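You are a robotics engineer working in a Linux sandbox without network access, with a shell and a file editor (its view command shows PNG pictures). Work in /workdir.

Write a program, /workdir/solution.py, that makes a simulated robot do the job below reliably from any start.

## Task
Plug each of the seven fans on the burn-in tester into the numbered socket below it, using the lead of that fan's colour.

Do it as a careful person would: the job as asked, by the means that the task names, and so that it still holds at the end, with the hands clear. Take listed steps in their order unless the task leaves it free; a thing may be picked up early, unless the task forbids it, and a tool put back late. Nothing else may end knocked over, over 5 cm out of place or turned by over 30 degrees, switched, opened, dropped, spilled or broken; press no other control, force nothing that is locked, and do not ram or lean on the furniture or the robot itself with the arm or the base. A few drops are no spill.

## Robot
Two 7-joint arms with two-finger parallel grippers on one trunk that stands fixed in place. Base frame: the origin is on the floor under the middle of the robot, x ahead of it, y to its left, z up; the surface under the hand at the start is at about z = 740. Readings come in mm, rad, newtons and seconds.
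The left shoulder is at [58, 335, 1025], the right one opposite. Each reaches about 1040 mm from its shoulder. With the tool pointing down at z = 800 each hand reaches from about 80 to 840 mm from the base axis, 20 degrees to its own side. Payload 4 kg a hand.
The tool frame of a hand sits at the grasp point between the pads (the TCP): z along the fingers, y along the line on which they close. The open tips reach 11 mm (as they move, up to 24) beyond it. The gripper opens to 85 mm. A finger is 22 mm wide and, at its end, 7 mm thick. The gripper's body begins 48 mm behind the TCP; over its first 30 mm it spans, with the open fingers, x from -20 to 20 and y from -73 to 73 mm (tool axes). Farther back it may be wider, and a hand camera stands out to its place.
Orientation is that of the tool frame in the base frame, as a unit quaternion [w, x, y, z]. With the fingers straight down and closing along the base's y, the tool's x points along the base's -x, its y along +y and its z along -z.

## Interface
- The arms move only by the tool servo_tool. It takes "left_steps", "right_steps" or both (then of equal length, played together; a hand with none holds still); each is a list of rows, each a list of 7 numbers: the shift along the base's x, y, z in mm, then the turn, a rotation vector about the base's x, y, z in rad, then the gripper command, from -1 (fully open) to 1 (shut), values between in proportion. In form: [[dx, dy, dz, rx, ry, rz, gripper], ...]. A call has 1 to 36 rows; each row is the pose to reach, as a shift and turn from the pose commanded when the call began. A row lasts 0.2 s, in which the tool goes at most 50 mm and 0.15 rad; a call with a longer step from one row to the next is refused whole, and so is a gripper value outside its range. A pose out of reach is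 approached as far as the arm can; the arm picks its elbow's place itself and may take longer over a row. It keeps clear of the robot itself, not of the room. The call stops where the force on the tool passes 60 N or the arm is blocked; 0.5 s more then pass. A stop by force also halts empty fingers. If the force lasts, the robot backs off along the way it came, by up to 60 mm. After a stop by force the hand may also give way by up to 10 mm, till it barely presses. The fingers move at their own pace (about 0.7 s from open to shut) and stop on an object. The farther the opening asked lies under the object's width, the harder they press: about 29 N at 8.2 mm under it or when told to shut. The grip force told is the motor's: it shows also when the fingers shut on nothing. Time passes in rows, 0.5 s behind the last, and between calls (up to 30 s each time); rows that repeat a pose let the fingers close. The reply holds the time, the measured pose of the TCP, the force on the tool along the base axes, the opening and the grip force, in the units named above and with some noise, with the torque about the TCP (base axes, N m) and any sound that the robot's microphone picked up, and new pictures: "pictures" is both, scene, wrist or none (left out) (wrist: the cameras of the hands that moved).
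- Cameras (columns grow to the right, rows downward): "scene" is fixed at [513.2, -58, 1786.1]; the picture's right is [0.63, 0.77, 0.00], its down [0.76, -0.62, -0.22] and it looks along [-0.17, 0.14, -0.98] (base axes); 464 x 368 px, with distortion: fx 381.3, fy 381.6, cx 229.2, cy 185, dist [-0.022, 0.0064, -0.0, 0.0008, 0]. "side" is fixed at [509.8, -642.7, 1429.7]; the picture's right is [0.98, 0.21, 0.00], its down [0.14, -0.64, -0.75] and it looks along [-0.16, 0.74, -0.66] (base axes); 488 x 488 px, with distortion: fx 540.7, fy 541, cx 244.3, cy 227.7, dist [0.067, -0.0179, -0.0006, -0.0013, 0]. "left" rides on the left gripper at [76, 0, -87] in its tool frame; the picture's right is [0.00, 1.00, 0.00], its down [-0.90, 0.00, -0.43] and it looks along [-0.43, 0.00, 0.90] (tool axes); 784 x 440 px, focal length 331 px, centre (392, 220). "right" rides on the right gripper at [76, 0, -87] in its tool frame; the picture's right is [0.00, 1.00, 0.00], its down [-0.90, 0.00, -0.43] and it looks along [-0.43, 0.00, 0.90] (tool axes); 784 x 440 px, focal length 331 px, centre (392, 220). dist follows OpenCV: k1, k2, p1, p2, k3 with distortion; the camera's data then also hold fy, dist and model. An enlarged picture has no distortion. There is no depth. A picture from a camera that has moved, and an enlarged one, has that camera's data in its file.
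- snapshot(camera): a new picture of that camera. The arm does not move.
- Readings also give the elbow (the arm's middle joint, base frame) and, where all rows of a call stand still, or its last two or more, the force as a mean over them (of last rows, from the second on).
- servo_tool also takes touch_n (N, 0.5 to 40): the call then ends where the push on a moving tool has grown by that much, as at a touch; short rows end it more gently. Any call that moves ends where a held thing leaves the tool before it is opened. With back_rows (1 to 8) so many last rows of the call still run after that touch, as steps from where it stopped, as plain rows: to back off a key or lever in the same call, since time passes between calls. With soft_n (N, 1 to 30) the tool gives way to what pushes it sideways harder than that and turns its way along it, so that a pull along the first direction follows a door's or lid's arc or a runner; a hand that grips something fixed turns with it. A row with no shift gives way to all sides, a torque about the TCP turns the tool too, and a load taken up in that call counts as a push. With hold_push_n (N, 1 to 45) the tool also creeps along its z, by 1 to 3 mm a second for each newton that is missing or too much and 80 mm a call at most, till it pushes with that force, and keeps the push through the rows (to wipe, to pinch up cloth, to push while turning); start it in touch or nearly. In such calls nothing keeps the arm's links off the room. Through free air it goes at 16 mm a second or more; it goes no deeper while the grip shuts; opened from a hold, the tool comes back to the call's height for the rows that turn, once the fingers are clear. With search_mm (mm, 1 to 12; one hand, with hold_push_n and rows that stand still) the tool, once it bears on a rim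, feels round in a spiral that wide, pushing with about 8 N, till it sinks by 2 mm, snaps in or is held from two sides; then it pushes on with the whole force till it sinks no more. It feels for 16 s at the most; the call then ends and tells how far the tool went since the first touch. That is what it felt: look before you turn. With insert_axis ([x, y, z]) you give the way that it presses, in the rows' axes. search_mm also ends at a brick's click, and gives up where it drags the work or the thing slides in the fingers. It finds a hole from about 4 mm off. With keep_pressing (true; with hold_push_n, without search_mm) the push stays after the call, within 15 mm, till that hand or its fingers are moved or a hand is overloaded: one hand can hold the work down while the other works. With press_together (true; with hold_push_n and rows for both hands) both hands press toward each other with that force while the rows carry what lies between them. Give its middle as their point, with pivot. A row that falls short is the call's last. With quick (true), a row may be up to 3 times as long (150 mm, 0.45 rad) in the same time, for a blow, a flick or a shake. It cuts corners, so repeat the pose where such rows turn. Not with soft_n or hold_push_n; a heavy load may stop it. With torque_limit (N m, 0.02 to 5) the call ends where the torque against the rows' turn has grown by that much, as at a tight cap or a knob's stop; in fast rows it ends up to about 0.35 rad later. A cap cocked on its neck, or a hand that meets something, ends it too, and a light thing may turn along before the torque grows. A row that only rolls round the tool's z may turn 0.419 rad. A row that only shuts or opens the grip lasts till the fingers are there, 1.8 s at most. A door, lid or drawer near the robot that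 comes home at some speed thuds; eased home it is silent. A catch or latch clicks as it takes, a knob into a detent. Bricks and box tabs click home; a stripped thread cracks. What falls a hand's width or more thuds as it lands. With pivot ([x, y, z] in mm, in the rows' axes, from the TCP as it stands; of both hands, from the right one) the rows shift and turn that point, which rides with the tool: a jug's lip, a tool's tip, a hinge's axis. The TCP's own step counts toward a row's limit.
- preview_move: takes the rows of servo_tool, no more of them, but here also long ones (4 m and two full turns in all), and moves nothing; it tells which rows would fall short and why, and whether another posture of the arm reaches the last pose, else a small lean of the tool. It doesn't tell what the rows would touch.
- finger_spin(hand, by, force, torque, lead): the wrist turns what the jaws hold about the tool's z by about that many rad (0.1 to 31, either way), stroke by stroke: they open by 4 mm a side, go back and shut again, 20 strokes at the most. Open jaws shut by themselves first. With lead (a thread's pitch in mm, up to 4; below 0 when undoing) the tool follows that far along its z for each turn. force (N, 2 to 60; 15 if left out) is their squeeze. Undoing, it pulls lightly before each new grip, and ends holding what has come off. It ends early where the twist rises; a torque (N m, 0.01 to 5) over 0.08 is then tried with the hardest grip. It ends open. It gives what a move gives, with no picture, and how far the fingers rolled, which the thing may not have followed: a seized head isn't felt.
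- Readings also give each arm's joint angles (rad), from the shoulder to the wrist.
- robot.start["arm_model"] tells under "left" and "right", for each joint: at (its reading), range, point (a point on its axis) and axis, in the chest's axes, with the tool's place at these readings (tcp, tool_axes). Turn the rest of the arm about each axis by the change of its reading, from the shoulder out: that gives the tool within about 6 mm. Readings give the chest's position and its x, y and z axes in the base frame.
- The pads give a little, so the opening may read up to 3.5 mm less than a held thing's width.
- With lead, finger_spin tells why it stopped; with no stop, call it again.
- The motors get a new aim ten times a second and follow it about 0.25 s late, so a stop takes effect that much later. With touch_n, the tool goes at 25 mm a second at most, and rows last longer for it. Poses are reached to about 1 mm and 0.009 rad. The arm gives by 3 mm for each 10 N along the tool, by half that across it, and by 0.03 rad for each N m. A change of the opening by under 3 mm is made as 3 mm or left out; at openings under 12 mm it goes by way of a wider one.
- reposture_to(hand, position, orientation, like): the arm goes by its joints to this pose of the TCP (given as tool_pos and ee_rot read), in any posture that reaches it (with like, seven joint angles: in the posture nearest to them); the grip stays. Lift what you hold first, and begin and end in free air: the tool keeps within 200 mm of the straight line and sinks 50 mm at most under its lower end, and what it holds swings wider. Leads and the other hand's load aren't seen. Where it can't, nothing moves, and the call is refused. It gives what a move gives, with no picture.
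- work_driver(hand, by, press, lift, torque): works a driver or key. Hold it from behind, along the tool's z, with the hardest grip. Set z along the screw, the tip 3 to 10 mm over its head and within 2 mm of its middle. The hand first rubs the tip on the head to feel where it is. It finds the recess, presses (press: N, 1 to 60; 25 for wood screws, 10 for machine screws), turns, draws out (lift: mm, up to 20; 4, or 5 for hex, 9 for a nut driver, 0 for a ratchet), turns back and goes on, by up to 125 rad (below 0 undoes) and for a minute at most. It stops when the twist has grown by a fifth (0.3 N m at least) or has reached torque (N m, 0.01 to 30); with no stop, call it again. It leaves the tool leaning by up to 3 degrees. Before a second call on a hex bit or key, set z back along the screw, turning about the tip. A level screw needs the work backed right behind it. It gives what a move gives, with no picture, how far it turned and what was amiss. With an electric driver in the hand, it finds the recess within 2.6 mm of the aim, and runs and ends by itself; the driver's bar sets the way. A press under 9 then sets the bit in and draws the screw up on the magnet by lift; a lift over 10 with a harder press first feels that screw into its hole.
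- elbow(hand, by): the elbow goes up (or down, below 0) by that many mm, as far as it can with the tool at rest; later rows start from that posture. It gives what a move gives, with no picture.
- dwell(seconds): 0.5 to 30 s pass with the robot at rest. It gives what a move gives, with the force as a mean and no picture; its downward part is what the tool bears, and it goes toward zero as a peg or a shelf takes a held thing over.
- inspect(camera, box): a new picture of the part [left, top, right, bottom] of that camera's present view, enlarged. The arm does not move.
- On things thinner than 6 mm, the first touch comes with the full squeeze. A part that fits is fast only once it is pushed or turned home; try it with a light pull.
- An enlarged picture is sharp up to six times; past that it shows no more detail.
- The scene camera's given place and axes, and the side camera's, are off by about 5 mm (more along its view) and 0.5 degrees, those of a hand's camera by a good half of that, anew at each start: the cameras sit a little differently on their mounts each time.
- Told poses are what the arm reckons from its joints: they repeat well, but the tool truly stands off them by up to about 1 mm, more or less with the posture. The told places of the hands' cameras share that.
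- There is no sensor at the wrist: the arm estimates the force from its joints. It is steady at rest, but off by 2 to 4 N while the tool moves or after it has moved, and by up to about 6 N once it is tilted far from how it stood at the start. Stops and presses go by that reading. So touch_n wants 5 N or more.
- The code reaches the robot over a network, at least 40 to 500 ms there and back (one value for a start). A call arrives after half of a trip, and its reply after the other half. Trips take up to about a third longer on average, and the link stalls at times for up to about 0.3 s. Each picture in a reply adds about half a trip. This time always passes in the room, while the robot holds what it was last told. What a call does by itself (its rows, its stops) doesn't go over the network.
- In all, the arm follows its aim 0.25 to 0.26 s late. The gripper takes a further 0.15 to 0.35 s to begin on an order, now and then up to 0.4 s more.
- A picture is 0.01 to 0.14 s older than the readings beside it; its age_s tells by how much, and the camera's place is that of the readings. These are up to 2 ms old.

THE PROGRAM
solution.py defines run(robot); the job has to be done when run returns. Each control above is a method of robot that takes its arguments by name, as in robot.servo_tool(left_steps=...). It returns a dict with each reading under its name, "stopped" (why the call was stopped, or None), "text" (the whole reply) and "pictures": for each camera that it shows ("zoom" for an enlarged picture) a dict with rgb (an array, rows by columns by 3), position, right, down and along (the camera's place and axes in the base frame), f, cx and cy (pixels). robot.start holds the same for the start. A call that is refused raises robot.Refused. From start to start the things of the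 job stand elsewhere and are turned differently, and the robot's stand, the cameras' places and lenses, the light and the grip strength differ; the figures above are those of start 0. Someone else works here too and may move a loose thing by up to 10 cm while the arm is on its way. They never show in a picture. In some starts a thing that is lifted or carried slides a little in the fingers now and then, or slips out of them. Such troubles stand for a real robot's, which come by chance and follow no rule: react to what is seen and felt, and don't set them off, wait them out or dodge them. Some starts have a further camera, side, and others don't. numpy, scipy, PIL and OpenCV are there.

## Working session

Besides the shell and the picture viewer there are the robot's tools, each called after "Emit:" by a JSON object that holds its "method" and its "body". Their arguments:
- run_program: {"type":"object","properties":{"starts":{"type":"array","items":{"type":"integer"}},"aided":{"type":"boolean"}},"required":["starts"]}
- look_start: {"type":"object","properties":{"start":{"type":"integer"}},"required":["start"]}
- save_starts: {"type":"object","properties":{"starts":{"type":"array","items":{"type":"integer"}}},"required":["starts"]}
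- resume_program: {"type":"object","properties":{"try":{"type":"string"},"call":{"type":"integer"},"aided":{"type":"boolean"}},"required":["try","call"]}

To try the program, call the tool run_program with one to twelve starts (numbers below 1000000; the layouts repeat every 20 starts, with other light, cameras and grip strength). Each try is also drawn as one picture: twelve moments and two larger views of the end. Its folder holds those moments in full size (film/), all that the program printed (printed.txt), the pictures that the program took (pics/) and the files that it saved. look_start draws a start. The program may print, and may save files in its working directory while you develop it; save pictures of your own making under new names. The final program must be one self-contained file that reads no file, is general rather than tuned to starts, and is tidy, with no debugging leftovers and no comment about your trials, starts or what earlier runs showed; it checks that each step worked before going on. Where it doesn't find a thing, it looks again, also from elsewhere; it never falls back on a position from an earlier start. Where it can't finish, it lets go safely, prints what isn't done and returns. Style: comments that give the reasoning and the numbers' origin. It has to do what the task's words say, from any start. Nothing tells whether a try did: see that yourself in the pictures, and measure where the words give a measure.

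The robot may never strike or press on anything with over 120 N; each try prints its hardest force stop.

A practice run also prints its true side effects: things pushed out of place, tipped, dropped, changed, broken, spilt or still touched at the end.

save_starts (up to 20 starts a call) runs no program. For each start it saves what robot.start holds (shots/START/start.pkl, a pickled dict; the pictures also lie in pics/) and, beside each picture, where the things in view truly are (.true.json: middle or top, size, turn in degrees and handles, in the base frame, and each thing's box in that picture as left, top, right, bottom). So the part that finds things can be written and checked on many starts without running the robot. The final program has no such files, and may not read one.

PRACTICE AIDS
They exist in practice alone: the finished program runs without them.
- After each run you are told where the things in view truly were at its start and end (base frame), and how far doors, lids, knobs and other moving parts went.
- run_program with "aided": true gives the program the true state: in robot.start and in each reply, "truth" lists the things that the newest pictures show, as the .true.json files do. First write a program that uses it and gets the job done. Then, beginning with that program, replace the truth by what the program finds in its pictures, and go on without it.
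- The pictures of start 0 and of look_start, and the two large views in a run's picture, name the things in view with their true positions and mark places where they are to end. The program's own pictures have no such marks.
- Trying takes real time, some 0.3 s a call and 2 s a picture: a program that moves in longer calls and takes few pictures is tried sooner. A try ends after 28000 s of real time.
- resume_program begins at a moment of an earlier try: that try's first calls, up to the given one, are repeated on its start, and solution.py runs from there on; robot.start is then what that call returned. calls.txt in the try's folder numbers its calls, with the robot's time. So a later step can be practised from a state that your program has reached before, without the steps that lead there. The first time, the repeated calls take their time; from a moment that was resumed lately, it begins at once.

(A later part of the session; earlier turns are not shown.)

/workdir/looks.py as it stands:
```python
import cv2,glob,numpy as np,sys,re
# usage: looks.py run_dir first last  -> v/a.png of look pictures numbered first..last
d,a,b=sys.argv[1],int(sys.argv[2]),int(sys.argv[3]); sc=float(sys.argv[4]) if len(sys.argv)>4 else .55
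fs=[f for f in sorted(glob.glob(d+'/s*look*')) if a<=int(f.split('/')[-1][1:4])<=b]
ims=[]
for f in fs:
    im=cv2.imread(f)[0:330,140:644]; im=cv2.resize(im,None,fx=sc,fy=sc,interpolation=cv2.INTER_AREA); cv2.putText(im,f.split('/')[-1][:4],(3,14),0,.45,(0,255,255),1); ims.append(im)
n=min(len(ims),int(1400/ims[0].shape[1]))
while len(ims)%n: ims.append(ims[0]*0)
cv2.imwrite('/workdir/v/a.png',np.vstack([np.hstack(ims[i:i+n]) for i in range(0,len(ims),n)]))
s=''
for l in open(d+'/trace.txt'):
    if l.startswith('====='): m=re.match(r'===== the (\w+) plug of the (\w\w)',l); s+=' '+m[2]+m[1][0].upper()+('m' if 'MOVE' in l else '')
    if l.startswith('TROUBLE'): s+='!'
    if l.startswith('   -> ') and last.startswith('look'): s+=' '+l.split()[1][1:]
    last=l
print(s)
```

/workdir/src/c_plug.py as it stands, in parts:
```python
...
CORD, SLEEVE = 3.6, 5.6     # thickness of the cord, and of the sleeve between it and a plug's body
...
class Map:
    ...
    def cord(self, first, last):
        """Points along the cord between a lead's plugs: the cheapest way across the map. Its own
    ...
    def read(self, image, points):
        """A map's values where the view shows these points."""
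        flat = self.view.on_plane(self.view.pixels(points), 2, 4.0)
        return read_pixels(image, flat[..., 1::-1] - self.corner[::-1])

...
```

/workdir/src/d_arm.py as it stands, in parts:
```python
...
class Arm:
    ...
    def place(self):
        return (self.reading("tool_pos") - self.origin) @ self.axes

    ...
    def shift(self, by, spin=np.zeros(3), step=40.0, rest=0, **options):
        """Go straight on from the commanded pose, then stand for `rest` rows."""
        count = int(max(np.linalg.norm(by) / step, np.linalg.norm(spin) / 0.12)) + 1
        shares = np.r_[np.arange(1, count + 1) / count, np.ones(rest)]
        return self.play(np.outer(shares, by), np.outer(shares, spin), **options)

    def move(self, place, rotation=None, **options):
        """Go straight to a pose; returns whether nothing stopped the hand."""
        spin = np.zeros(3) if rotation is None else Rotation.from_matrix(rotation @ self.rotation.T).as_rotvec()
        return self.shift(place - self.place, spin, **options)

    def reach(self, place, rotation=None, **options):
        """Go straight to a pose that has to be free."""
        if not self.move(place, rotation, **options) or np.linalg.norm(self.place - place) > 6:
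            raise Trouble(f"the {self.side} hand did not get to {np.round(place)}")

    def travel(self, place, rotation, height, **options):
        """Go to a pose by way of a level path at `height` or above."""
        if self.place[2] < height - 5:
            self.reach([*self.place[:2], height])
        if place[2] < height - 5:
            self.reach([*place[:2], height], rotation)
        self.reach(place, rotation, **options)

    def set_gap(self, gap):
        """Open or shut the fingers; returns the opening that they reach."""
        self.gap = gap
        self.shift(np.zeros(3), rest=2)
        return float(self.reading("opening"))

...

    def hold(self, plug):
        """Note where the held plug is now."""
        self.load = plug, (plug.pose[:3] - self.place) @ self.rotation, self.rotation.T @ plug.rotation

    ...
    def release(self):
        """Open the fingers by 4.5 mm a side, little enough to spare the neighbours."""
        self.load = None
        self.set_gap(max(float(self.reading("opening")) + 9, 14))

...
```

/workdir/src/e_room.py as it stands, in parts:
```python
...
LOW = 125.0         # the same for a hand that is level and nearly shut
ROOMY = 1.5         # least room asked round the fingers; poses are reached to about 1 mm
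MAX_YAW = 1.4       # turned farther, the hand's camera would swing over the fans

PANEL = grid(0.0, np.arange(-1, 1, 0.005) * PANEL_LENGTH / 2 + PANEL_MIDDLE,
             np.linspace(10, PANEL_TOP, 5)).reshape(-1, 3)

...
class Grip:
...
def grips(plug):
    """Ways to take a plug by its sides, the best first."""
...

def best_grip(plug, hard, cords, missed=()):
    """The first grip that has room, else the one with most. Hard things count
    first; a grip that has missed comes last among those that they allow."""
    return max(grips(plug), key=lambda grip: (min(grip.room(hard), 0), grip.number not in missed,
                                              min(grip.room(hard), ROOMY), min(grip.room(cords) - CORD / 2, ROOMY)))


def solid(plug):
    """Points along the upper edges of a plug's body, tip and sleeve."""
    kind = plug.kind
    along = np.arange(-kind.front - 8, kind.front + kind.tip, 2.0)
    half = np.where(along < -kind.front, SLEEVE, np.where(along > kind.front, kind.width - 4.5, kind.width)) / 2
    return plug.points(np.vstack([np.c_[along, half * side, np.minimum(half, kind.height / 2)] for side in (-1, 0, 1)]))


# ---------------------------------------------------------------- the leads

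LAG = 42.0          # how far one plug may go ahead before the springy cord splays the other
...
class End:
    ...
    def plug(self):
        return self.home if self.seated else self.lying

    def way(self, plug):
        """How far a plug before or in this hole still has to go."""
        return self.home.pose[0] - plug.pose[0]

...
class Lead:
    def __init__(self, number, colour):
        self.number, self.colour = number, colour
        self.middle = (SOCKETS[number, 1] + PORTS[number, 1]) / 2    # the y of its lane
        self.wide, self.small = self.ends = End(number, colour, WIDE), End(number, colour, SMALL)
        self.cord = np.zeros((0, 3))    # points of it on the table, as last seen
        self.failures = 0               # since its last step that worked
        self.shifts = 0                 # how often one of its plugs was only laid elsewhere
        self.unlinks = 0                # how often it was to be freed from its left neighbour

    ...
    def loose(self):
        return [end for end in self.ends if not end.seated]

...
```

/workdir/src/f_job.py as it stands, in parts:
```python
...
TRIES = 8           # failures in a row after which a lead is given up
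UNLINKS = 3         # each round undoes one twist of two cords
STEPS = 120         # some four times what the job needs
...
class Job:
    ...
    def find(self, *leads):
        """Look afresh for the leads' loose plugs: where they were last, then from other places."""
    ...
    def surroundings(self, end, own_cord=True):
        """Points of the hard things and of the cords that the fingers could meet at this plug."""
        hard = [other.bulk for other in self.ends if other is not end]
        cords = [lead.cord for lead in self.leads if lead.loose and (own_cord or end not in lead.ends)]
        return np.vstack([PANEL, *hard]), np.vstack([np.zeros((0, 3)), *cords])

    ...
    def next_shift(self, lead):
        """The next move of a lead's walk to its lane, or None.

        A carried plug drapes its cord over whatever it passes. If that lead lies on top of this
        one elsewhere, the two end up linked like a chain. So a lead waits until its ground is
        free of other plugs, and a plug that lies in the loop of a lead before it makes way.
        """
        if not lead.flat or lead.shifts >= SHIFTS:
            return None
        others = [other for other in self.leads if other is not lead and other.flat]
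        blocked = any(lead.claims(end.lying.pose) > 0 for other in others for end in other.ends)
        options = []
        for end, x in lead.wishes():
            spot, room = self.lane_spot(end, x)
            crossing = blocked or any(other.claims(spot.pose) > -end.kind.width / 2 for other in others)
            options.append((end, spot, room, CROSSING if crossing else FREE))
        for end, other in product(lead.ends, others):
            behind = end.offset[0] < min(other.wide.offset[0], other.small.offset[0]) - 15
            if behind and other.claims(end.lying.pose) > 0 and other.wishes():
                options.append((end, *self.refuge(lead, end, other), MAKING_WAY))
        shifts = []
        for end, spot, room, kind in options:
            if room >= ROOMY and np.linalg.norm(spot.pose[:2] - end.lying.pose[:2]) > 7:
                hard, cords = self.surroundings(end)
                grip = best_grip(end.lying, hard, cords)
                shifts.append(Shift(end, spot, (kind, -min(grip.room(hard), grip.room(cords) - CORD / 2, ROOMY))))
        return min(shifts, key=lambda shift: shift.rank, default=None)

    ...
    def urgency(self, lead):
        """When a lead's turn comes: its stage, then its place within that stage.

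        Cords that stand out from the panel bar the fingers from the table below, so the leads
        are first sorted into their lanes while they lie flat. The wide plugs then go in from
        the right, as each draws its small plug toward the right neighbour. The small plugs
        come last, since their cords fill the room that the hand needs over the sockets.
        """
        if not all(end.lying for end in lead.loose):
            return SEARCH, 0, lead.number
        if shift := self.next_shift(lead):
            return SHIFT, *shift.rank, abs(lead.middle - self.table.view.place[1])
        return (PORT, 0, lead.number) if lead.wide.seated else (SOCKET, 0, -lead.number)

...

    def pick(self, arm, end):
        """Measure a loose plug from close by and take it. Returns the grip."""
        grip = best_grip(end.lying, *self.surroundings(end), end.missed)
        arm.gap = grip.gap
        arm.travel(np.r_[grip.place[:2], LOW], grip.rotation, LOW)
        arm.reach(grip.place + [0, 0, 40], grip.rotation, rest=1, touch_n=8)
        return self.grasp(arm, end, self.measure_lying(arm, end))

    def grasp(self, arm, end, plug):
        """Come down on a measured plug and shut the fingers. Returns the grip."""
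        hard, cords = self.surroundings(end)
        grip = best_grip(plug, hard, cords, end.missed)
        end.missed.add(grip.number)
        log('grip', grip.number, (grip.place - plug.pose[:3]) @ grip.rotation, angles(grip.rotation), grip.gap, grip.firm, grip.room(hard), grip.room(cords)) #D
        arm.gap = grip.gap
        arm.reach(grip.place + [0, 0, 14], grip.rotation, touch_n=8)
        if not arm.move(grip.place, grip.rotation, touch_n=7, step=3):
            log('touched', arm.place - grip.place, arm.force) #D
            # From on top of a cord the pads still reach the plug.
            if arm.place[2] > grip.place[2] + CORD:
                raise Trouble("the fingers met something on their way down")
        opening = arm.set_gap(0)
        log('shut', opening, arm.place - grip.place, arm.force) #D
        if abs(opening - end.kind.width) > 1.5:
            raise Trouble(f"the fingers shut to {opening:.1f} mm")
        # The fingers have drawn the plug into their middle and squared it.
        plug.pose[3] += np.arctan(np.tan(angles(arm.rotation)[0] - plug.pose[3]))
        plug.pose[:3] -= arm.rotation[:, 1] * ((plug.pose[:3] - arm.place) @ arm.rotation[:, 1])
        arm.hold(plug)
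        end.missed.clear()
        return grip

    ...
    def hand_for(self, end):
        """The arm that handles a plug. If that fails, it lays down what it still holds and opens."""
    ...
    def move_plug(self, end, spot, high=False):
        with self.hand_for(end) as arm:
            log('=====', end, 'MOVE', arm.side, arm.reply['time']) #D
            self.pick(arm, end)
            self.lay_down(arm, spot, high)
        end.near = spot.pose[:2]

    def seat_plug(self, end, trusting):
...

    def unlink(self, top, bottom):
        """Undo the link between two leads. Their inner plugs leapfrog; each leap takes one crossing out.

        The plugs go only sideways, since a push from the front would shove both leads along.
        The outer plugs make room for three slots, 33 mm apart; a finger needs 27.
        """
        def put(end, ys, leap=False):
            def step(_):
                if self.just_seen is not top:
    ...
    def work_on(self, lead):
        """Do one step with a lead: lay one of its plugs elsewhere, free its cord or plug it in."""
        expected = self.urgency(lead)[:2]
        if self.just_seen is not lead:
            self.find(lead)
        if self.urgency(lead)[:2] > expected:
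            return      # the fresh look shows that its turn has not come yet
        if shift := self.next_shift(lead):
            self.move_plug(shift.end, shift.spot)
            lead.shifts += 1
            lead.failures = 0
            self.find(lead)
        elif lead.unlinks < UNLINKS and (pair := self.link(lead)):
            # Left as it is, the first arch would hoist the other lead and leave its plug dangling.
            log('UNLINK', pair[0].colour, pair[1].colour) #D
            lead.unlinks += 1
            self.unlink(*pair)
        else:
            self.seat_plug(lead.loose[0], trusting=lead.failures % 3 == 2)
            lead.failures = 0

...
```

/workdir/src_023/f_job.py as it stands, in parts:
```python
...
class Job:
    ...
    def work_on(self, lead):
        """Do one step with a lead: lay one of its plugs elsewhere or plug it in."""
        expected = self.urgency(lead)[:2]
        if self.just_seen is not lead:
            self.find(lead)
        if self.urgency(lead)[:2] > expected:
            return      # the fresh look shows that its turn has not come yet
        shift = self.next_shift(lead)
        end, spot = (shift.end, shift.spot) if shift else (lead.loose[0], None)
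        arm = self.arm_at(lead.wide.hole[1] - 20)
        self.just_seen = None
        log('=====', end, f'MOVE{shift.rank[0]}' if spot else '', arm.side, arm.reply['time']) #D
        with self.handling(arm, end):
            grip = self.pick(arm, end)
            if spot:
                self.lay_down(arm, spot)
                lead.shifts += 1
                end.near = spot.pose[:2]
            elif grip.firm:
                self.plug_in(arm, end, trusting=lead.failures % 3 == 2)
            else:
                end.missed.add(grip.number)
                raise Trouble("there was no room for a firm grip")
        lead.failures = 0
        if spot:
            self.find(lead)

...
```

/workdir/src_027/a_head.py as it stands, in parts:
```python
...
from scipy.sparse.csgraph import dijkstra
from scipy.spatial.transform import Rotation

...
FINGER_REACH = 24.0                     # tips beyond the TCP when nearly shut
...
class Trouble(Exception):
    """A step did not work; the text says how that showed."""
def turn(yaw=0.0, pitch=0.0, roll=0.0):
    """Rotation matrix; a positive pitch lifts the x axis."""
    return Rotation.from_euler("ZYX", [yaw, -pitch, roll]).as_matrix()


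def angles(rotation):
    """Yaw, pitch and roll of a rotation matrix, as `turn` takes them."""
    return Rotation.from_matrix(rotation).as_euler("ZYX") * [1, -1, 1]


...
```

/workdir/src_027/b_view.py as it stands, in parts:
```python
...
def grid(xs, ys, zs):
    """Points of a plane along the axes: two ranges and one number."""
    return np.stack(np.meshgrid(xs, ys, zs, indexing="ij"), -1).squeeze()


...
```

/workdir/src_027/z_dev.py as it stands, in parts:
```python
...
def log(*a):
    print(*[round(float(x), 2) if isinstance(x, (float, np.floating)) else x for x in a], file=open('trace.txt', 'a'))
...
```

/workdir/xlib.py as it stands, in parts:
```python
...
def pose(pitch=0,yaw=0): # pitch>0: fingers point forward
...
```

```bash
cd /workdir && python - <<'E'
import glob,re
rows=[]
for d in sorted(glob.glob('runs/02[0-9]_*')+glob.glob('runs/030*')):
    try: L=open(d+'/trace.txt').read().split('\n')
    except: continue
    for i,l in enumerate(L):
        if l.startswith('grip'):
            n=l.split(); hard=float(n[-2])
            if hard<1.0: rows.append((hard,d[5:],n[1],[x[:70] for x in L[i+1:i+5] if x.startswith(('shut','touched','TROUBLE'))]))
for r in sorted(rows): print(r[0],r[1],r[2],re.sub(r'\s+',' ',' | '.join(r[3]))[:150])
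E
```

```text
-14.22 030_start7 11 touched [ 0.59 -0.41 11.93] [-0.9 0. -0.2] | TROUBLE white the fingers met something on their way down
-14.07 030_start7 11 touched [ 0.41 0.45 11.87] [-0.7 0. -1.1] | TROUBLE white the fingers met something on their way down
-11.51 025_start30 2 touched [0.03 1.03 9.32] [ 2.6 1.6 -0.5] | TROUBLE white the fingers met something on their way down
-9.54 030_start7 11 touched [ 1.05 -0.14 7.88] [-0.3 0.6 -0.8] | TROUBLE white the fingers met something on their way down
-9.38 030_start7 11 touched [0.72 0.44 7.63] [ 0.2 -0.3 -1.1] | TROUBLE white the fingers met something on their way down
-9.36 030_start7 11 touched [-0.54 0.36 6.97] [-1.3 0.7 0.5] | TROUBLE white the fingers met something on their way down
-9.07 030_start7 11 touched [ 0.31 -0.28 6.7 ] [-1.3 0. -0.4] | TROUBLE white the fingers met something on their way down
-6.81 025_start35 11 shut 0.0 [-0.72 1.24 6.01] [-0.9 0.8 -1. ] | TROUBLE green the fingers shut to 0.0 mm
-6.56 025_start35 1 shut 0.0 [0.49 2.65 5.52] [-1.3 2.2 7. ] | TROUBLE green the fingers shut to 0.0 mm
-6.31 025_start35 6 shut 0.0 [ 0.09 -0.6 5.43] [-1.9 -1.3 8.7] | TROUBLE green the fingers shut to 0.0 mm
-6.12 024_start35 11 shut 0.0 [-0.25 0.52 -0.4 ] [ 0.7 -0.2 -1. ]
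-6.1 025_start35 7 shut 0.0 [ 0.86 -2.67 5.29] [-4.29 -4.91 9.9 ] | TROUBLE green the fingers shut to 0.0 mm | TROUBLE green the right hand did not get to [-58. 6. 150.]
-6.03 025_start35 6 shut 0.0 [1.72 0. 5.28] [-0.6 0.1 9. ] | TROUBLE green the fingers shut to 0.0 mm
-5.99 025_start35 1 touched [ 0.14 -0.36 4.78] [-0.5 0.1 1. ] | TROUBLE green the fingers met something on their way down
-5.88 025_start35 1 touched [-0.46 0.03 4.69] [-1.6 -0.6 0.5] | TROUBLE green the fingers met something on their way down
-5.79 025_start35 1 shut 0.0 [0.91 0.38 5.83] [-2.3 -0.4 8.4] | TROUBLE green the fingers shut to 0.0 mm
-5.69 021_start6 1 touched [ 0.77 -0.08 4.29] [-1.1 -2.4 0.9] | TROUBLE the small plug of the purple lead the fingers met something on
-5.69 025_start35 1 touched [0.22 0.35 4.81] [-2.1 1. 1. ] | TROUBLE green the fingers met something on their way down
-5.64 025_start35 1 shut 0.0 [1.61 1.29 5.7 ] [-0.8 1.6 0.1] | TROUBLE green the fingers shut to 0.0 mm
-5.6 025_start30 1 touched [-0.16 0.37 6.05] [1. 0. 1.9] | TROUBLE white the fingers met something on their way down
-5.5 025_start30 1 touched [0.76 0.6 5.88] [ 1.2 -0.9 0.9] | TROUBLE white the fingers met something on their way down
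-5.45 025_start35 1 touched [0.11 0.24 5.09] [0.4 1.1 1. ] | TROUBLE green the fingers met something on their way down
-5.34 025_start30 1 touched [0.97 0.7 6.14] [-0.6 -1.8 1.5] | TROUBLE white the fingers met something on their way down
-5.33 025_start30 1 touched [0.2 0.32 5.78] [0.7 0.1 0.8] | TROUBLE white the fingers met something on their way down
-5.19 025_start30 1 touched [-0.2 0.09 6.06] [-1.3 -1.4 1.3] | TROUBLE white the fingers met something on their way down
-5.12 025_start30 1 touched [0.64 0.61 5.99] [0.5 0.7 1.1] | TROUBLE white the fingers met something on their way down
-5.05 025_start30 1 shut 0.0 [1.34 1.41 6.38] [ 0.5 0. 11.1] | TROUBLE white the fingers shut to 0.0 mm | TROUBLE white the right hand did not get to [ -55. -159. 150.]
-4.96 025_start35 1 touched [0.06 1.14 4.19] [-2.3 0.5 1.9] | TROUBLE green the fingers met something on their way down
-4.91 025_start30 11 touched [ 0.22 -0.47 6.82] [-1.9 -0.1 1. ] | TROUBLE purple the fingers met something on their way down
-4.9 025_start30 1 touched [0.5 0.5 5.99] [ 1.8 -0.4 2.1] | TROUBLE white the fingers met something on their way down
-4.86 021_start6 8 shut 0.0 [-0.27 -0.42 0.01] [-2.5 -1.4 0.1] | TROUBLE the small plug of the purple lead the fingers shut to 0.0 mm N
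-4.5 025_start35 11 touched [0.93 0.34 2.65] [-0.8 2.1 2.2] | shut 12.4 [-0.17 0.04 2.55] [-0.2 1.8 3.3]
-4.46 025_start30 11 touched [-0.21 -0.11 7.09] [-1.5 0.3 0.7] | TROUBLE purple the fingers met something on their way down
-4.38 025_start30 11 touched [0.5 0.07 7.01] [-2.2 -0.49 2.6 ] | TROUBLE purple the fingers met something on their way down
-4.02 021_start6 12 shut 0.0 [ 0.53 0.27 -0.1 ] [-1.7 -3.4 -0.4]
-3.93 025_start30 11 touched [ 0.87 -0.27 7.06] [-2.8 -0.49 1. ] | TROUBLE purple the fingers met something on their way down
-3.73 025_start30 11 touched [ 0.01 -0. 7.07] [-3.2 -0.19 1.7 ] | TROUBLE purple the fingers met something on their way down
-3.67 023_start3 11 shut 12.4 [-0.5 -0.73 -1.1 ] [-3. -1.5 2. ] | TROUBLE blue there was no room for a firm grip
-3.47 025_start30 11 touched [-0.53 -0.22 7.12] [-3.5 -0.59 1.5 ] | TROUBLE purple the fingers met something on their way down
-3.38 025_start35 11 shut 12.4 [-0.54 -1.56 2.22] [-1.3 -0.1 4.9] | TROUBLE yellow there was no room for a firm grip
-3.31 025_start35 11 touched [-0.49 -0.63 5.72] [0.1 1.9 0.9] | TROUBLE yellow the fingers met something on their way down
-3.22 025_start35 5 touched [ 0.33 -0.4 8.13] [0.2 2.6 2.3] | TROUBLE yellow the fingers met something on their way down
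-3.11 025_start35 5 touched [ 0.65 -0.84 8.04] [-0.8 2.1 2.9] | TROUBLE yellow the fingers met something on their way down
-3.02 025_start35 11 shut 12.4 [ 0. -1.47 2.4 ] [0.1 0.3 4.4]
-2.97 025_start30 11 touched [ 0.54 -0.53 6.87] [-1.2 -0.5 1.9] | TROUBLE purple the fingers met something on their way down
-2.97 025_start35 11 touched [-0.3 -0.45 4.23] [-0.7 2.1 3. ] | TROUBLE yellow the fingers met something on their way down
-2.76 025_start35 5 touched [ 0.08 -0.54 8.35] [-0.1 2.5 1.5] | TROUBLE yellow the fingers met something on their way down
-1.78 024_start35 8 shut 12.8 [-0.47 -0.15 -1.4 ] [-2.1 0. 0.3]
-1.64 021_start6 12 shut 11.2 [0.03 0.03 0.41] [-1.5 0.5 -0.5] | TROUBLE the wide plug of the purple lead the fingers shut to 11.2 mm N
-1.09 025_start35 10 shut 12.8 [ 0.58 -1.39 1.42] [-0.9 3.2 3.4] | TROUBLE yellow there was no room for a firm grip
-0.91 024_start22 1 shut 16.8 [-0.71 -0.36 -0.6 ] [ 0.5 -0.7 0.9]
-0.5 029_start2 1 shut 17.3 [ 0.24 0.2 -0.03] [ 0.5 2.4 -0.3]
-0.39 023_start3 11 shut 12.4 [-0.03 0.31 -0.36] [1.7 1.8 1.1] | TROUBLE green there was no room for a firm grip
-0.3 025_start30 11 shut 0.0 [-0.14 -0.38 -0.13] [-2.1 -0.69 -0.6 ] | TROUBLE purple the fingers shut to 0.0 mm
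-0.17 026_start30 11 shut 12.5 [-0.58 -0.09 0.76] [-0.8 -0.9 3. ]
-0.13 026_start30 1 shut 16.8 [-0.07 0.13 -0.36] [ 1.5 -0.9 0.8]
-0.02 023_start18 11 shut 12.9 [-0.19 0.41 -0.14] [-0.3 1.1 2.4] | TROUBLE green there was no room for a firm grip
0.09 021_start7 6 shut 16.8 [0.46 1.28 0.85] [-0.1 0.7 1.6]
0.41 026_start35 11 shut 17.2 [-0.04 0.82 0.89] [-0.29 3.2 2.3 ]
0.55 023_start18 11 shut 12.2 [ 0.73 0.65 -0.21] [ 1.3 -1.2 1.6] | TROUBLE blue there was no room for a firm grip
0.56 026_start30 1 shut 17.1 [-0.32 -0.17 0.77] [2.2 0.7 0.5]
0.69 026_start35 11 shut 16.8 [-0.17 1.51 2.03] [-0.8 1.7 3.9]
```

```bash
cd /workdir && python - <<'E'
p='src/e_room.py'; t=open(p).read()
t=t.replace('''# ---------------------------------------------------------------- the leads
''','''def best_press(plug, hard):
    """How to set the shut fingertips on a plug's back: as near its middle as there is room."""
    offsets = sorted(product(range(-14, 15, 2), range(-9, 10, 3)), key=np.linalg.norm)
    height = FINGER_REACH + plug.kind.height / 2 - 3    # aimed 3 mm into the plug
    presses = (Grip(0, plug.pose[:3] + rotation @ [x, y, height], rotation, 0, False)
               for x, y in offsets for rotation in (turn(np.arctan(np.tan(plug.pose[3]))), turn()))
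    return max(presses, key=lambda press: min(press.room(hard), ROOMY))


def way_out(plug, press, hard):
    """The shortest slide that takes a pressed plug to where the fingers can get round it, or None.
    On the way, neither it nor the fingers may come close to anything hard."""
    obstacles, edges = KDTree(hard), solid(plug)

    def clearances(by):
        return np.minimum([obstacles.query(edges + by)[0].min(), press.room(hard - by)], [3, 0])

    def room(by):
        return min(max(grip.room(hard - by) for grip in grips(plug)), 3 * ROOMY)

    least = clearances(0) - 0.5
    slides = (turn(yaw)[0] * -length for length in (15, 25, 35, 50) for yaw in np.radians(range(0, 360, 30)))
    free = (by for by in slides if all((clearances(by * share) > least).all() for share in np.linspace(0.1, 1, 10)))
    return max(free, key=room, default=None)


# ---------------------------------------------------------------- the leads
''')
t=t.replace('''MAX_YAW = 1.4 ''','''CRAMPED = -2.0      # with less, the rounded plugs no longer yield and the fingers land on them
MAX_YAW = 1.4 ''')
open(p,'w').write(t)
p='src/a_head.py'; t=open(p).read()
t=t.replace('''from scipy.spatial.transform''','''from scipy.spatial import KDTree
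from scipy.spatial.transform''')
open(p,'w').write(t)
p='src/f_job.py'; t=open(p).read()
t=t.replace('''    def pick(self, arm, end):
        """Measure a loose plug from close by and take it. Returns the grip."""
        grip = best_grip(end.lying, *self.surroundings(end), end.missed)
''','''    def draw_out(self, arm, plug, hard):
        """Slide a cramped plug over the table under the shut fingertips; returns whether there was a way."""
        press = best_press(plug, hard)
        by = way_out(plug, press, hard)
        log('DRAW', plug.pose, press.place, angles(press.rotation), press.room(hard), by) #D
        if by is None or press.room(hard) < CRAMPED:
            return False
        arm.gap = 0
        arm.travel(np.r_[press.place[:2], LOW], press.rotation, LOW)
        arm.reach(press.place + [0, 0, 14], touch_n=8)
        arm.move(press.place, touch_n=6, step=3)
        log('   pressed', arm.place - press.place, arm.force) #D
        if arm.place[2] > press.place[2] + 3 + CORD:
            raise Trouble("the fingers met something on their way down")
        arm.shift(by, step=4, hold_push_n=8)
        log('   drawn', arm.place - press.place, arm.force, arm.reply['stopped']) #D
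        arm.shift(np.array([0, 0, 10]))
        return True

    def pick(self, arm, end):
        """Measure a loose plug from close by and take it. Returns the grip."""
        hard, cords = self.surroundings(end)
        grip = best_grip(end.lying, hard, cords, end.missed)
        if grip.room(hard) < CRAMPED and self.draw_out(arm, end.lying, hard):
            raise Trouble("it had to be drawn out first")
''')
open(p,'w').write(t)
E
python build.py; awk '$2>255 && $2<280' runs/030_start7/calls.txt; grep -n "" runs/025_start35/trace.txt | grep -v "push\|-> s" | sed 's/  */ /g' | cut -c1-160 | grep -n "=====\|TROUBLE" | sed -n 1,60p
```

```text
1406 lines
130 255.1 s inspect
131 257.0 s servo_tool
132 258.6 s servo_tool
133 260.3 s servo_tool
134 261.5 s servo_tool
135 264.3 s servo_tool
136 265.9 s servo_tool
137 267.5 s servo_tool
138 269.1 s servo_tool
139 272.4 s servo_tool
140 274.6 s servo_tool
141 276.8 s servo_tool
142 279.9 s servo_tool
11:15:===== the small plug of the pink lead MOVE left 73.9
17:23:===== the wide plug of the pink lead MOVE left 96.0
24:33:===== the small plug of the blue lead MOVE left 119.3
31:43:===== the small plug of the yellow lead MOVE left 142.6
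38:53:===== the small plug of the green lead MOVE right 172.1
45:63:===== the small plug of the purple lead MOVE right 196.2
52:73:===== the small plug of the white lead MOVE right 220.9
59:83:===== the wide plug of the orange lead MOVE right 245.1
65:91:===== the small plug of the orange lead MOVE right 266.8
72:100:===== the wide plug of the orange lead right 288.6
80:115:===== the wide plug of the white lead right 318.9
88:130:===== the wide plug of the purple lead right 349.9
98:149:===== the wide plug of the yellow lead MOVE left 168.2
104:157:===== the wide plug of the green lead MOVE right 421.3
110:165:===== the small plug of the yellow lead MOVE left 417.2
116:173:===== the wide plug of the green lead MOVE right 480.5
121:179:TROUBLE green the fingers shut to 0.0 mm
123:182:===== the small plug of the green lead MOVE right 505.9
130:192:===== the small plug of the yellow lead MOVE left 533.9
135:198:TROUBLE yellow the fingers met something on their way down
137:201:===== the small plug of the yellow lead MOVE left 551.7
142:207:TROUBLE yellow the fingers met something on their way down
144:210:===== the small plug of the yellow lead MOVE left 569.7
149:216:TROUBLE yellow the fingers met something on their way down
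151:219:===== the small plug of the yellow lead MOVE left 587.4
156:225:TROUBLE yellow the fingers met something on their way down
161:232:===== the wide plug of the yellow lead MOVE left 606.9
167:240:===== the wide plug of the green lead MOVE right 647.4
172:246:TROUBLE green the fingers shut to 0.0 mm
173:247:TROUBLE green the right hand did not get to [-58. 6. 150.]
176:251:===== the wide plug of the blue lead left 675.6
183:265:===== the wide plug of the green lead MOVE right 710.7
188:271:TROUBLE green the fingers shut to 0.0 mm
190:274:===== the wide plug of the green lead MOVE right 737.5
195:280:TROUBLE green the fingers met something on their way down
197:283:===== the wide plug of the pink lead left 765.9
204:296:===== the wide plug of the yellow lead MOVE left 794.6
210:304:===== the small plug of the yellow lead MOVE left 815.2
216:312:===== the wide plug of the yellow lead left 835.2
223:326:===== the small plug of the green lead MOVE right 869.4
229:334:===== the wide plug of the green lead MOVE right 890.0
234:340:TROUBLE green the fingers met something on their way down
236:343:===== the wide plug of the green lead MOVE right 926.2
241:349:TROUBLE green the fingers met something on their way down
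243:352:===== the wide plug of the green lead MOVE right 962.8
248:358:TROUBLE green the fingers shut to 0.0 mm
250:361:===== the wide plug of the green lead MOVE right 1005.2
255:367:TROUBLE green the fingers shut to 0.0 mm
257:370:===== the wide plug of the green lead MOVE right 1046.8
262:376:TROUBLE green the fingers shut to 0.0 mm
264:379:===== the wide plug of the green lead MOVE right 1086.4
269:385:TROUBLE green the fingers shut to 0.0 mm
271:388:===== the wide plug of the green lead MOVE right 1126.8
276:394:TROUBLE green the fingers met something on their way down
278:397:===== the wide plug of the green lead MOVE right 1164.9
283:403:TROUBLE green the fingers met something on their way down
285:406:===== the small plug of the pink lead left 1205.3
292:420:===== the small plug of the blue lead left 1237.5
299:434:===== the small plug of the yellow lead left 1268.8
304:440:TROUBLE yellow the fingers met something on their way down
```

Emit:
{"method": "resume_program", "body": {"try": "030_start7", "call": 139}}

```text
start 7: the program ran to its end; ended at 1071 s after 588 calls; force stops 3, the hardest at 60 N; side effects: none; picture: runs/031_start7/film.png
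truly, at the start (base frame, mm): test lead middle [393.0, 230.0, 742.0]; wide plug middle [443.0, 292.0, 744.0], turned -53.0 degrees; small plug middle [466.0, 260.0, 744.0], turned -54.0 degrees; test lead middle [375.0, 189.0, 744.0]; wide plug middle [450.0, 211.0, 745.0], turned -89.0 degrees; small plug middle [452.0, 170.0, 744.0], turned -90.0 degrees; test lead middle [396.0, 126.0, 742.0]; wide plug middle [475.0, 133.0, 744.0], turned -100.0 degrees; small plug middle [468.0, 93.0, 744.0], turned -100.0 degrees; test lead middle [374.0, 46.0, 742.0]; wide plug middle [453.0, 45.0, 744.0], turned -106.0 degrees; small plug middle [441.0, 7.0, 744.0], turned -106.0 degrees; test lead middle [372.0, -46.0, 742.0]; wide plug middle [450.0, -37.0, 744.0], turned -98.0 degrees; small plug middle [445.0, -76.0, 744.0], turned -98.0 degrees; test lead middle [351.0, -119.0, 742.0]
truly, at the end (base frame, mm): test lead middle [480.0, 252.0, 798.0]; wide plug middle [524.0, 290.0, 770.0], turned -90.0 degrees; small plug middle [574.0, 250.0, 822.0], turned -90.0 degrees; test lead middle [480.0, 172.0, 798.0]; wide plug middle [524.0, 210.0, 770.0], turned -90.0 degrees; small plug middle [574.0, 170.0, 822.0], turned -90.0 degrees; test lead middle [479.0, 92.0, 797.0]; wide plug middle [524.0, 130.0, 770.0], turned -90.0 degrees; small plug middle [574.0, 90.0, 822.0], turned -90.0 degrees; test lead middle [480.0, 12.0, 797.0]; wide plug middle [524.0, 50.0, 770.0], turned -90.0 degrees; small plug middle [574.0, 10.0, 822.0], turned -90.0 degrees; test lead middle [480.0, -67.0, 796.0]; wide plug middle [524.0, -30.0, 770.0], turned -90.0 degrees; small plug middle [574.0, -70.0, 822.0], turned -90.0 degrees; test lead middle [543.0, -79.0, 825.0]
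Trouble with the white lead: it had to be drawn out first.
Trouble with the white lead: it had to be drawn out first.
Trouble with the white lead: it had to be drawn out first.
Trouble with the white lead: it had to be drawn out first.
Trouble with the white lead: it had to be drawn out first.
Trouble with the white lead: it had to be drawn out first.
Trouble with the white lead: it had to be drawn out first.
Trouble with the purple lead: there was no room for a firm grip.
Trouble with the white lead: it was not seen on the table.
Trouble with the white lead: it was not seen on the table.
Trouble with the white lead: it was not seen on the table.
Trouble with the white lead: it was not seen on the table.
Not plugged in: the wide plug of the white lead; the small plug of the white lead.
```

```bash
cd /workdir && grep -v "^   push" runs/031_start7/trace.txt | sed 's/  */ /g' | cut -c1-200 | grep -i "white\|DRAW\|pressed\|drawn\|whW\|whS" | head -70; python looks.py runs/031_start7 1 45 0.5
```

```text
['pink', 'blue', 'yellow', 'green', 'purple', 'white', 'orange']
look right -90 -220 puS(-52,4,7,q0.81) whW(-15,7,-55,q0.97) whS(-52,5,-64,q1.00) orW(-48,-0,-1,q1.00) orS(-47,4,-7,q1.00)
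look right -90 -257.98 whW(-14,7,-57,q0.98) whS(-52,5,-64,q0.98) orW(-48,-1,-1,q1.00) orS(-47,4,-6,q1.00)
link ('white', array([], dtype=float64)) ('orange', array([], dtype=float64))
look right -90 -174.09 puW(-80,-4,2,q0.80) puS(-52,4,7,q0.81) whW(-14,7,-55,q0.98) whS(-52,5,-64,q1.00) orS(-30,-1,-13,q0.99)
===== the wide plug of the white lead right 360.1
DRAW [ -14.08 -153.38 4.71 -0.96 -0. -0.01] [ -22.08 -153.38 30.31] [ 0. -0. 0.] 2.09 [-35. -0. -0.]
 pressed [-0.02 0.07 3.96] [-0.1 0.3 0.5]
 drawn [-34.32 0.24 -6.34] [ 0. 0.7 -1.4] None
failed the wide plug of the white lead None
TROUBLE white it had to be drawn out first
look right -90 -174.05 puW(-79,-4,1,q0.79) puS(-52,4,7,q0.82) whW(-14,6,-56,q0.95) whS(-52,5,-63,q1.00) orS(-30,-2,-12,q1.00)
link ('purple', array([ -98., -98., -99., -99., -100., -100., -101., -101., -102., -102., -103., -118., -118., -117., -117., -116., -116., -115., -115., -114., -114., -114., -113.])) ('white', array([
===== the wide plug of the white lead right 384.0
DRAW [ -14. -153.72 4.71 -0.97 0. -0.01] [ -22. -153.72 30.31] [ 0. -0. 0.] 2.0 [-35. -0. -0.]
 pressed [0.29 0. 3.86] [-1.7 1.3 0.1]
 drawn [-34.81 -0.32 -6.74] [-0.3 0.1 -0.7] None
failed the wide plug of the white lead None
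TROUBLE white it had to be drawn out first
look right -90 -100.17 grW(-79,-5,-7,q1.00) grS(-50,4,5,q0.99) puW(-79,-4,1,q0.83) puS(-52,3,7,q0.85) whW(-14,6,-53,q0.97) whS(-52,5,-62,q0.95)
look right -90 -174.41 grS(-33,-1,-10,q0.74) puS(-34,-3,-10,q0.88) whW(-8,-5,-103,q0.98) whS(-45,18,-92,q1.00) orS(-30,-2,-13,q0.99)
===== the small plug of the white lead MOVE right 468.2
look right -90 -180.47 puS(-34,-2,-11,q0.93) whW(-8,-5,-103,q1.00) whS(-49,11,-93,q1.00) orS(-30,-1,-12,q1.00)
===== the wide plug of the white lead right 491.2
DRAW [ -8.32 -164.81 4.73 -1.8 -0. -0. ] [ -22.32 -164.81 30.33] [ 0. -0. 0.] 2.35 [-43.3 25. -0. ]
 pressed [0.19 0.09 1.13] [0.1 0.5 2.4]
 drawn [-37.05 23.48 -7.77] [ 5.59 -2.51 9. ] None
failed the wide plug of the white lead None
TROUBLE white it had to be drawn out first
look right -90 -176.78 puS(-33,-2,-10,q1.00) whW(-12,-4,-83,q0.96) whS(-77,22,-94,q0.99) orS(-30,-2,-12,q1.00)
===== the small plug of the white lead MOVE right 518.2
look right -90 -180.0 puS(-33,-2,-11,q1.00) whW(-10,-5,-90,q1.00) whS(-50,7,-84,q0.99) orS(-30,-2,-12,q1.00)
===== the wide plug of the white lead right 542.1
DRAW [ -10.19 -164.82 4.75 -1.57 0.01 0. ] [ -22.19 -164.82 30.35] [ 0. -0. 0.] 2.22 [-25. -0. -0.]
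 pressed [0.16 0.9 1.22] [-3.1 1.11 1.8 ]
 drawn [-24.24 -0.04 -7.48] [ 0.4 -0.6 3.1] None
failed the wide plug of the white lead None
TROUBLE white it had to be drawn out first
look right -90 -178.78 puS(-33,-3,-11,q0.84) whW(-14,-4,-69,q1.00) whS(-53,9,-70,q1.00) orS(-31,-2,-13,q0.99)
===== the wide plug of the white lead right 566.4
DRAW [ -14.16 -164.31 4.74 -1.2 -0. -0. ] [ -22.16 -164.31 30.34] [ 0. -0. 0.] 2.19 [-35. -0. -0.]
 pressed [0.13 0.3 1.23] [-0.9 1.4 0.5]
 drawn [-10.47 0.12 1.13] [-2.6 1.01 0.5 ] stopped in row 6 (right hand): the force on the tool passed its limit at 60 N (the readings are from after the stop); the commanded pose is now the measured 
failed the wide plug of the white lead None
TROUBLE white it had to be drawn out first
look right -90 -177.6 puS(-33,-3,-11,q0.84) whW(-16,-4,-67,q1.00) whS(-53,9,-68,q1.00) orS(-30,-2,-12,q0.99)
===== the wide plug of the white lead right 684.7
DRAW [ -16.49 -164.11 4.73 -1.17 -0.01 -0.01] [ -22.49 -164.11 30.33] [ 0. -0. 0.] 2.51 [-25. -0. -0.]
 pressed [0.46 0.39 1.24] [-2.7 1.61 2.6 ]
 drawn [-12.24 0.12 1.84] [-2.1 0.4 -1.4] stopped in row 6 (right hand): the force on the tool passed its limit at 60 N (the readings are from after the stop); the commanded pose is now the measured o
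failed the wide plug of the white lead None
TROUBLE white it had to be drawn out first
look right -90 -177.47 puS(-34,-2,-11,q0.84) whW(-18,-3,-67,q0.98) whS(-54,9,-67,q1.00) orS(-31,-2,-12,q1.00)
===== the wide plug of the white lead right 710.0
DRAW [ -18.39 -162.99 4.73 -1.17 0. -0.01] [ -22.39 -162.99 30.33] [ 0. -0. 0.] 2.41 [-25. -0. -0.]
 pressed [-0.14 -0.02 1.34] [-1.6 2.2 1.5]
 drawn [-9.94 0.3 1.94] [-1.2 1. -1.1] stopped in row 6 (right hand): the force on the tool passed its limit at 60 N (the readings are from after the stop); the commanded pose is now the measured one
failed the wide plug of the white lead None
TROUBLE white it had to be drawn out first
look right -90 -41.78 grS(-33,-1,-10,q1.00) puS(-33,-3,-12,q0.85) whW(-19,-4,-66,q0.97)
look right -90 -122.9 puS(-34,-2,-11,q0.87) whW(-20,-3,-66,q1.00) whS(-54,9,-67,q1.00)
look right -90 -122.41 puS(-63,1,-5,q0.82) whW(-34,19,-43,q1.00) whS(-59,8,-45,q1.00)
TROUBLE white it was not seen on the table
TROUBLE white it was not seen on the table
TROUBLE white it was not seen on the table
TROUBLE white it was not seen on the table
END ['the wide plug of the white lead', 'the small plug of the white lead'] 1070.7
 001 002 003 004 orW 007 whW! 008 whW! 009 puW 012 grW 015 whSm 017 whW! 018 whSm 020 whW! 021 whW! 022 yeW 025 blW 028 piW 031 whW! 032 whW! 033 piS 036 blS 039 yeS 042 grS 045 puS! 047 puS 050 051 052 053 054! 055 056 057 058 059 060! 061 062 063 064 065! 066 067 068 069 070! 071 orS
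```

View /workdir/v/a.png

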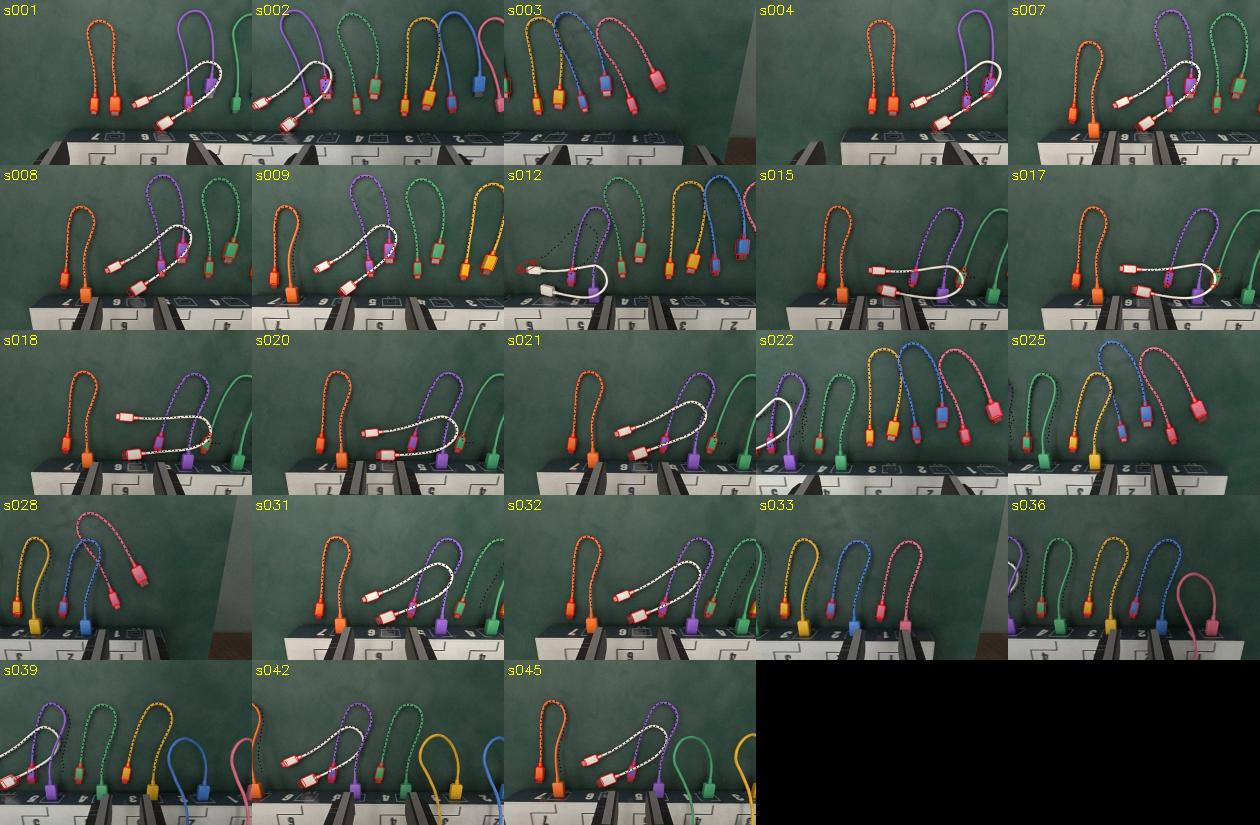

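```bash
cd /workdir && python - <<'E'
p='src/e_room.py'; t=open(p).read()
a=t.index("def best_press("); b=t.index("# ---------------------------------------------------------------- the leads")
t=t[:a]+'''def way_out(plug, pinch, hard):
    """The shortest tow by its cord that takes a plug to where the fingers have room, or None.
    On the way, neither it nor the fingers may close in on anything hard."""
    obstacles, edges = KDTree(hard), solid(plug)

    def clearances(by):
        return np.minimum([obstacles.query(edges + by)[0].min(), pinch.room(hard - by - TOW_LIFT)], [3, 0])

    def room(by):
        return min(max(grip.room(hard - by) for grip in grips(plug)), 5 * ROOMY)

    least = clearances(0) - 0.5
    # A cord only pulls, so the plug goes within 90 degrees of its rear.
    tows = (turn(plug.pose[3] + aside) @ [-length, 0, 0]
            for length in (30, 45, 60) for aside in (0, 0.5, -0.5, 1, -1, 1.5, -1.5))
    free = (by for by in tows if all((clearances(by * share) > least).all() for share in np.linspace(0.1, 1, 10)))
    return max(free, key=room, default=None)


'''+t[b:]
t=t.replace('''def best_grip(plug, hard, cords, missed=()):
    """The first grip that has room, else the one with most. Hard things count
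    first; a grip that has missed comes last among those that they allow."""
    return max(grips(plug), key=lambda grip: (min(grip.room(hard), 0), grip.number not in missed,
                                              min(grip.room(hard), ROOMY), min(grip.room(cords) - CORD / 2, ROOMY)))
''','''def pinches(cord):
    """Ways to take a lead by its cord, from the first point on, with the tips all but on the table."""
    for number, (before, middle, after) in enumerate(zip(cord[::4], cord[4::4], cord[8::4])):
        x, y, _ = after - before
        place = np.r_[middle[:2], FINGER_REACH + 0.5]
        yield Grip(-1 - number, place, turn(np.arctan(np.tan(np.arctan2(y, x)))), CORD + 12, firm=False)


def best_grip(ways, hard, cords, missed=()):
    """The first grip that has room, else the one with most. Hard things count
    first; a grip that has missed comes last among those that they allow."""
    return max(ways, key=lambda grip: (min(grip.room(hard), 0), grip.number not in missed,
                                       min(grip.room(hard), ROOMY), min(grip.room(cords) - CORD / 2, ROOMY)))
''')
t=t.replace('''
PANEL = grid(''','''TOW_LIFT = np.array([0, 0, 12.0])   # takes the fingertips over loose plugs

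PANEL = grid(''')
t=t.replace('''        self.unlinks = 0 ''','''        self.tows = 0                   # how often it was to be towed out of a tight place
        self.unlinks = 0 ''')
open(p,'w').write(t)

p='src/f_job.py'; t=open(p).read()
a=t.index("    def draw_out("); b=t.index("        arm.gap = grip.gap\n        arm.travel(np.r_[grip.place[:2], LOW]")
t=t[:a]+'''    def pick(self, arm, end):
        """Measure a loose plug from close by and take it. Returns the grip."""
        grip = best_grip(grips(end.lying), *self.surroundings(end), end.missed)
'''+t[b:]
t=t.replace("best_grip(end.lying, hard, cords)","best_grip(grips(end.lying), hard, cords)")
t=t.replace("best_grip(plug, hard, cords, end.missed)","best_grip(grips(plug), hard, cords, end.missed)")
old=t[t.index("        arm.gap = grip.gap\n        arm.reach(grip.place + [0, 0, 14]"):t.index("        # The fingers have drawn the plug into")]
t=t.replace(old,"        arm.take(grip, end.kind.width)\n")
t=t.replace('''    def unlink(self, top, bottom):''','''    def plan_tow(self, lead, end):
        """For a plug that the fingers can't get round: where to pinch its cord and how far to tow it. Else None."""
        hard, cords = self.surroundings(end, own_cord=False)
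        if lead.tows >= TOWS or len(lead.cord) < 9 or max(grip.room(hard) for grip in grips(end.lying)) > CRAMPED:
            return None
        pinch = best_grip(pinches(lead.cord if end is lead.small else lead.cord[::-1]), hard, cords, end.missed)
        by = way_out(end.lying, pinch, hard)
        log('TOW', end, end.lying.pose, pinch.number, pinch.place, angles(pinch.rotation), pinch.room(hard), pinch.room(cords), by) #D
        return (pinch, by) if pinch.room(hard) > 0 and by is not None else None

    def tow(self, end, pinch, by):
        with self.hand_for(end) as arm:
            end.missed.add(pinch.number)
            arm.gap = pinch.gap
            arm.travel(np.r_[pinch.place[:2], LOW], pinch.rotation, LOW)
            arm.take(pinch, CORD)
            for place in (TOW_LIFT, TOW_LIFT + by, by + [0, 0, 2]):
                arm.reach(pinch.place + place, touch_n=8)
            arm.release()
        end.missed.clear()

    def unlink(self, top, bottom):''')
t=t.replace('''        if shift := self.next_shift(lead):
            self.move_plug(shift.end, shift.spot)
''','''        shift = self.next_shift(lead)
        end = shift.end if shift else lead.loose[0]
        if plan := self.plan_tow(lead, end):
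            lead.tows += 1
            self.tow(end, *plan)
            self.find(lead)
        elif shift:
            self.move_plug(end, shift.spot)
''')
t=t.replace("self.seat_plug(lead.loose[0], trusting","self.seat_plug(end, trusting")
t=t.replace("UNLINKS = 3 ","TOWS = 5            # a towed plug lags behind its cord, so it may take several\nUNLINKS = 3 ")
open(p,'w').write(t)

p='src/d_arm.py'; t=open(p).read()
t=t.replace('''    def hold(self, plug):''','''    def take(self, grip, width):
        """Come down gently on a thing of this width and shut the fingers."""
        self.gap = grip.gap
        self.reach(grip.place + [0, 0, 14], grip.rotation, touch_n=8)
        if not self.move(grip.place, grip.rotation, touch_n=7, step=3):
            log('touched', self.place - grip.place, self.force) #D
            # From on top of a cord the pads still reach a plug.
            if self.place[2] > grip.place[2] + CORD:
                raise Trouble("the fingers met something on their way down")
        opening = self.set_gap(0)
        log('shut', opening, self.place - grip.place, self.force) #D
        if abs(opening - width) > 1.5:
            raise Trouble(f"the fingers shut to {opening:.1f} mm")

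    def hold(self, plug):''')
open(p,'w').write(t)
E
python build.py; grep -n "best_grip" src/*.py
```

```text
1419 lines
src/e_room.py:64:def best_grip(ways, hard, cords, missed=()):
src/f_job.py:190:                grip = best_grip(grips(end.lying), hard, cords)
src/f_job.py:247:        grip = best_grip(grips(end.lying), *self.surroundings(end), end.missed)
src/f_job.py:256:        grip = best_grip(grips(plug), hard, cords, end.missed)
src/f_job.py:380:        pinch = best_grip(pinches(lead.cord if end is lead.small else lead.cord[::-1]), hard, cords, end.missed)
```

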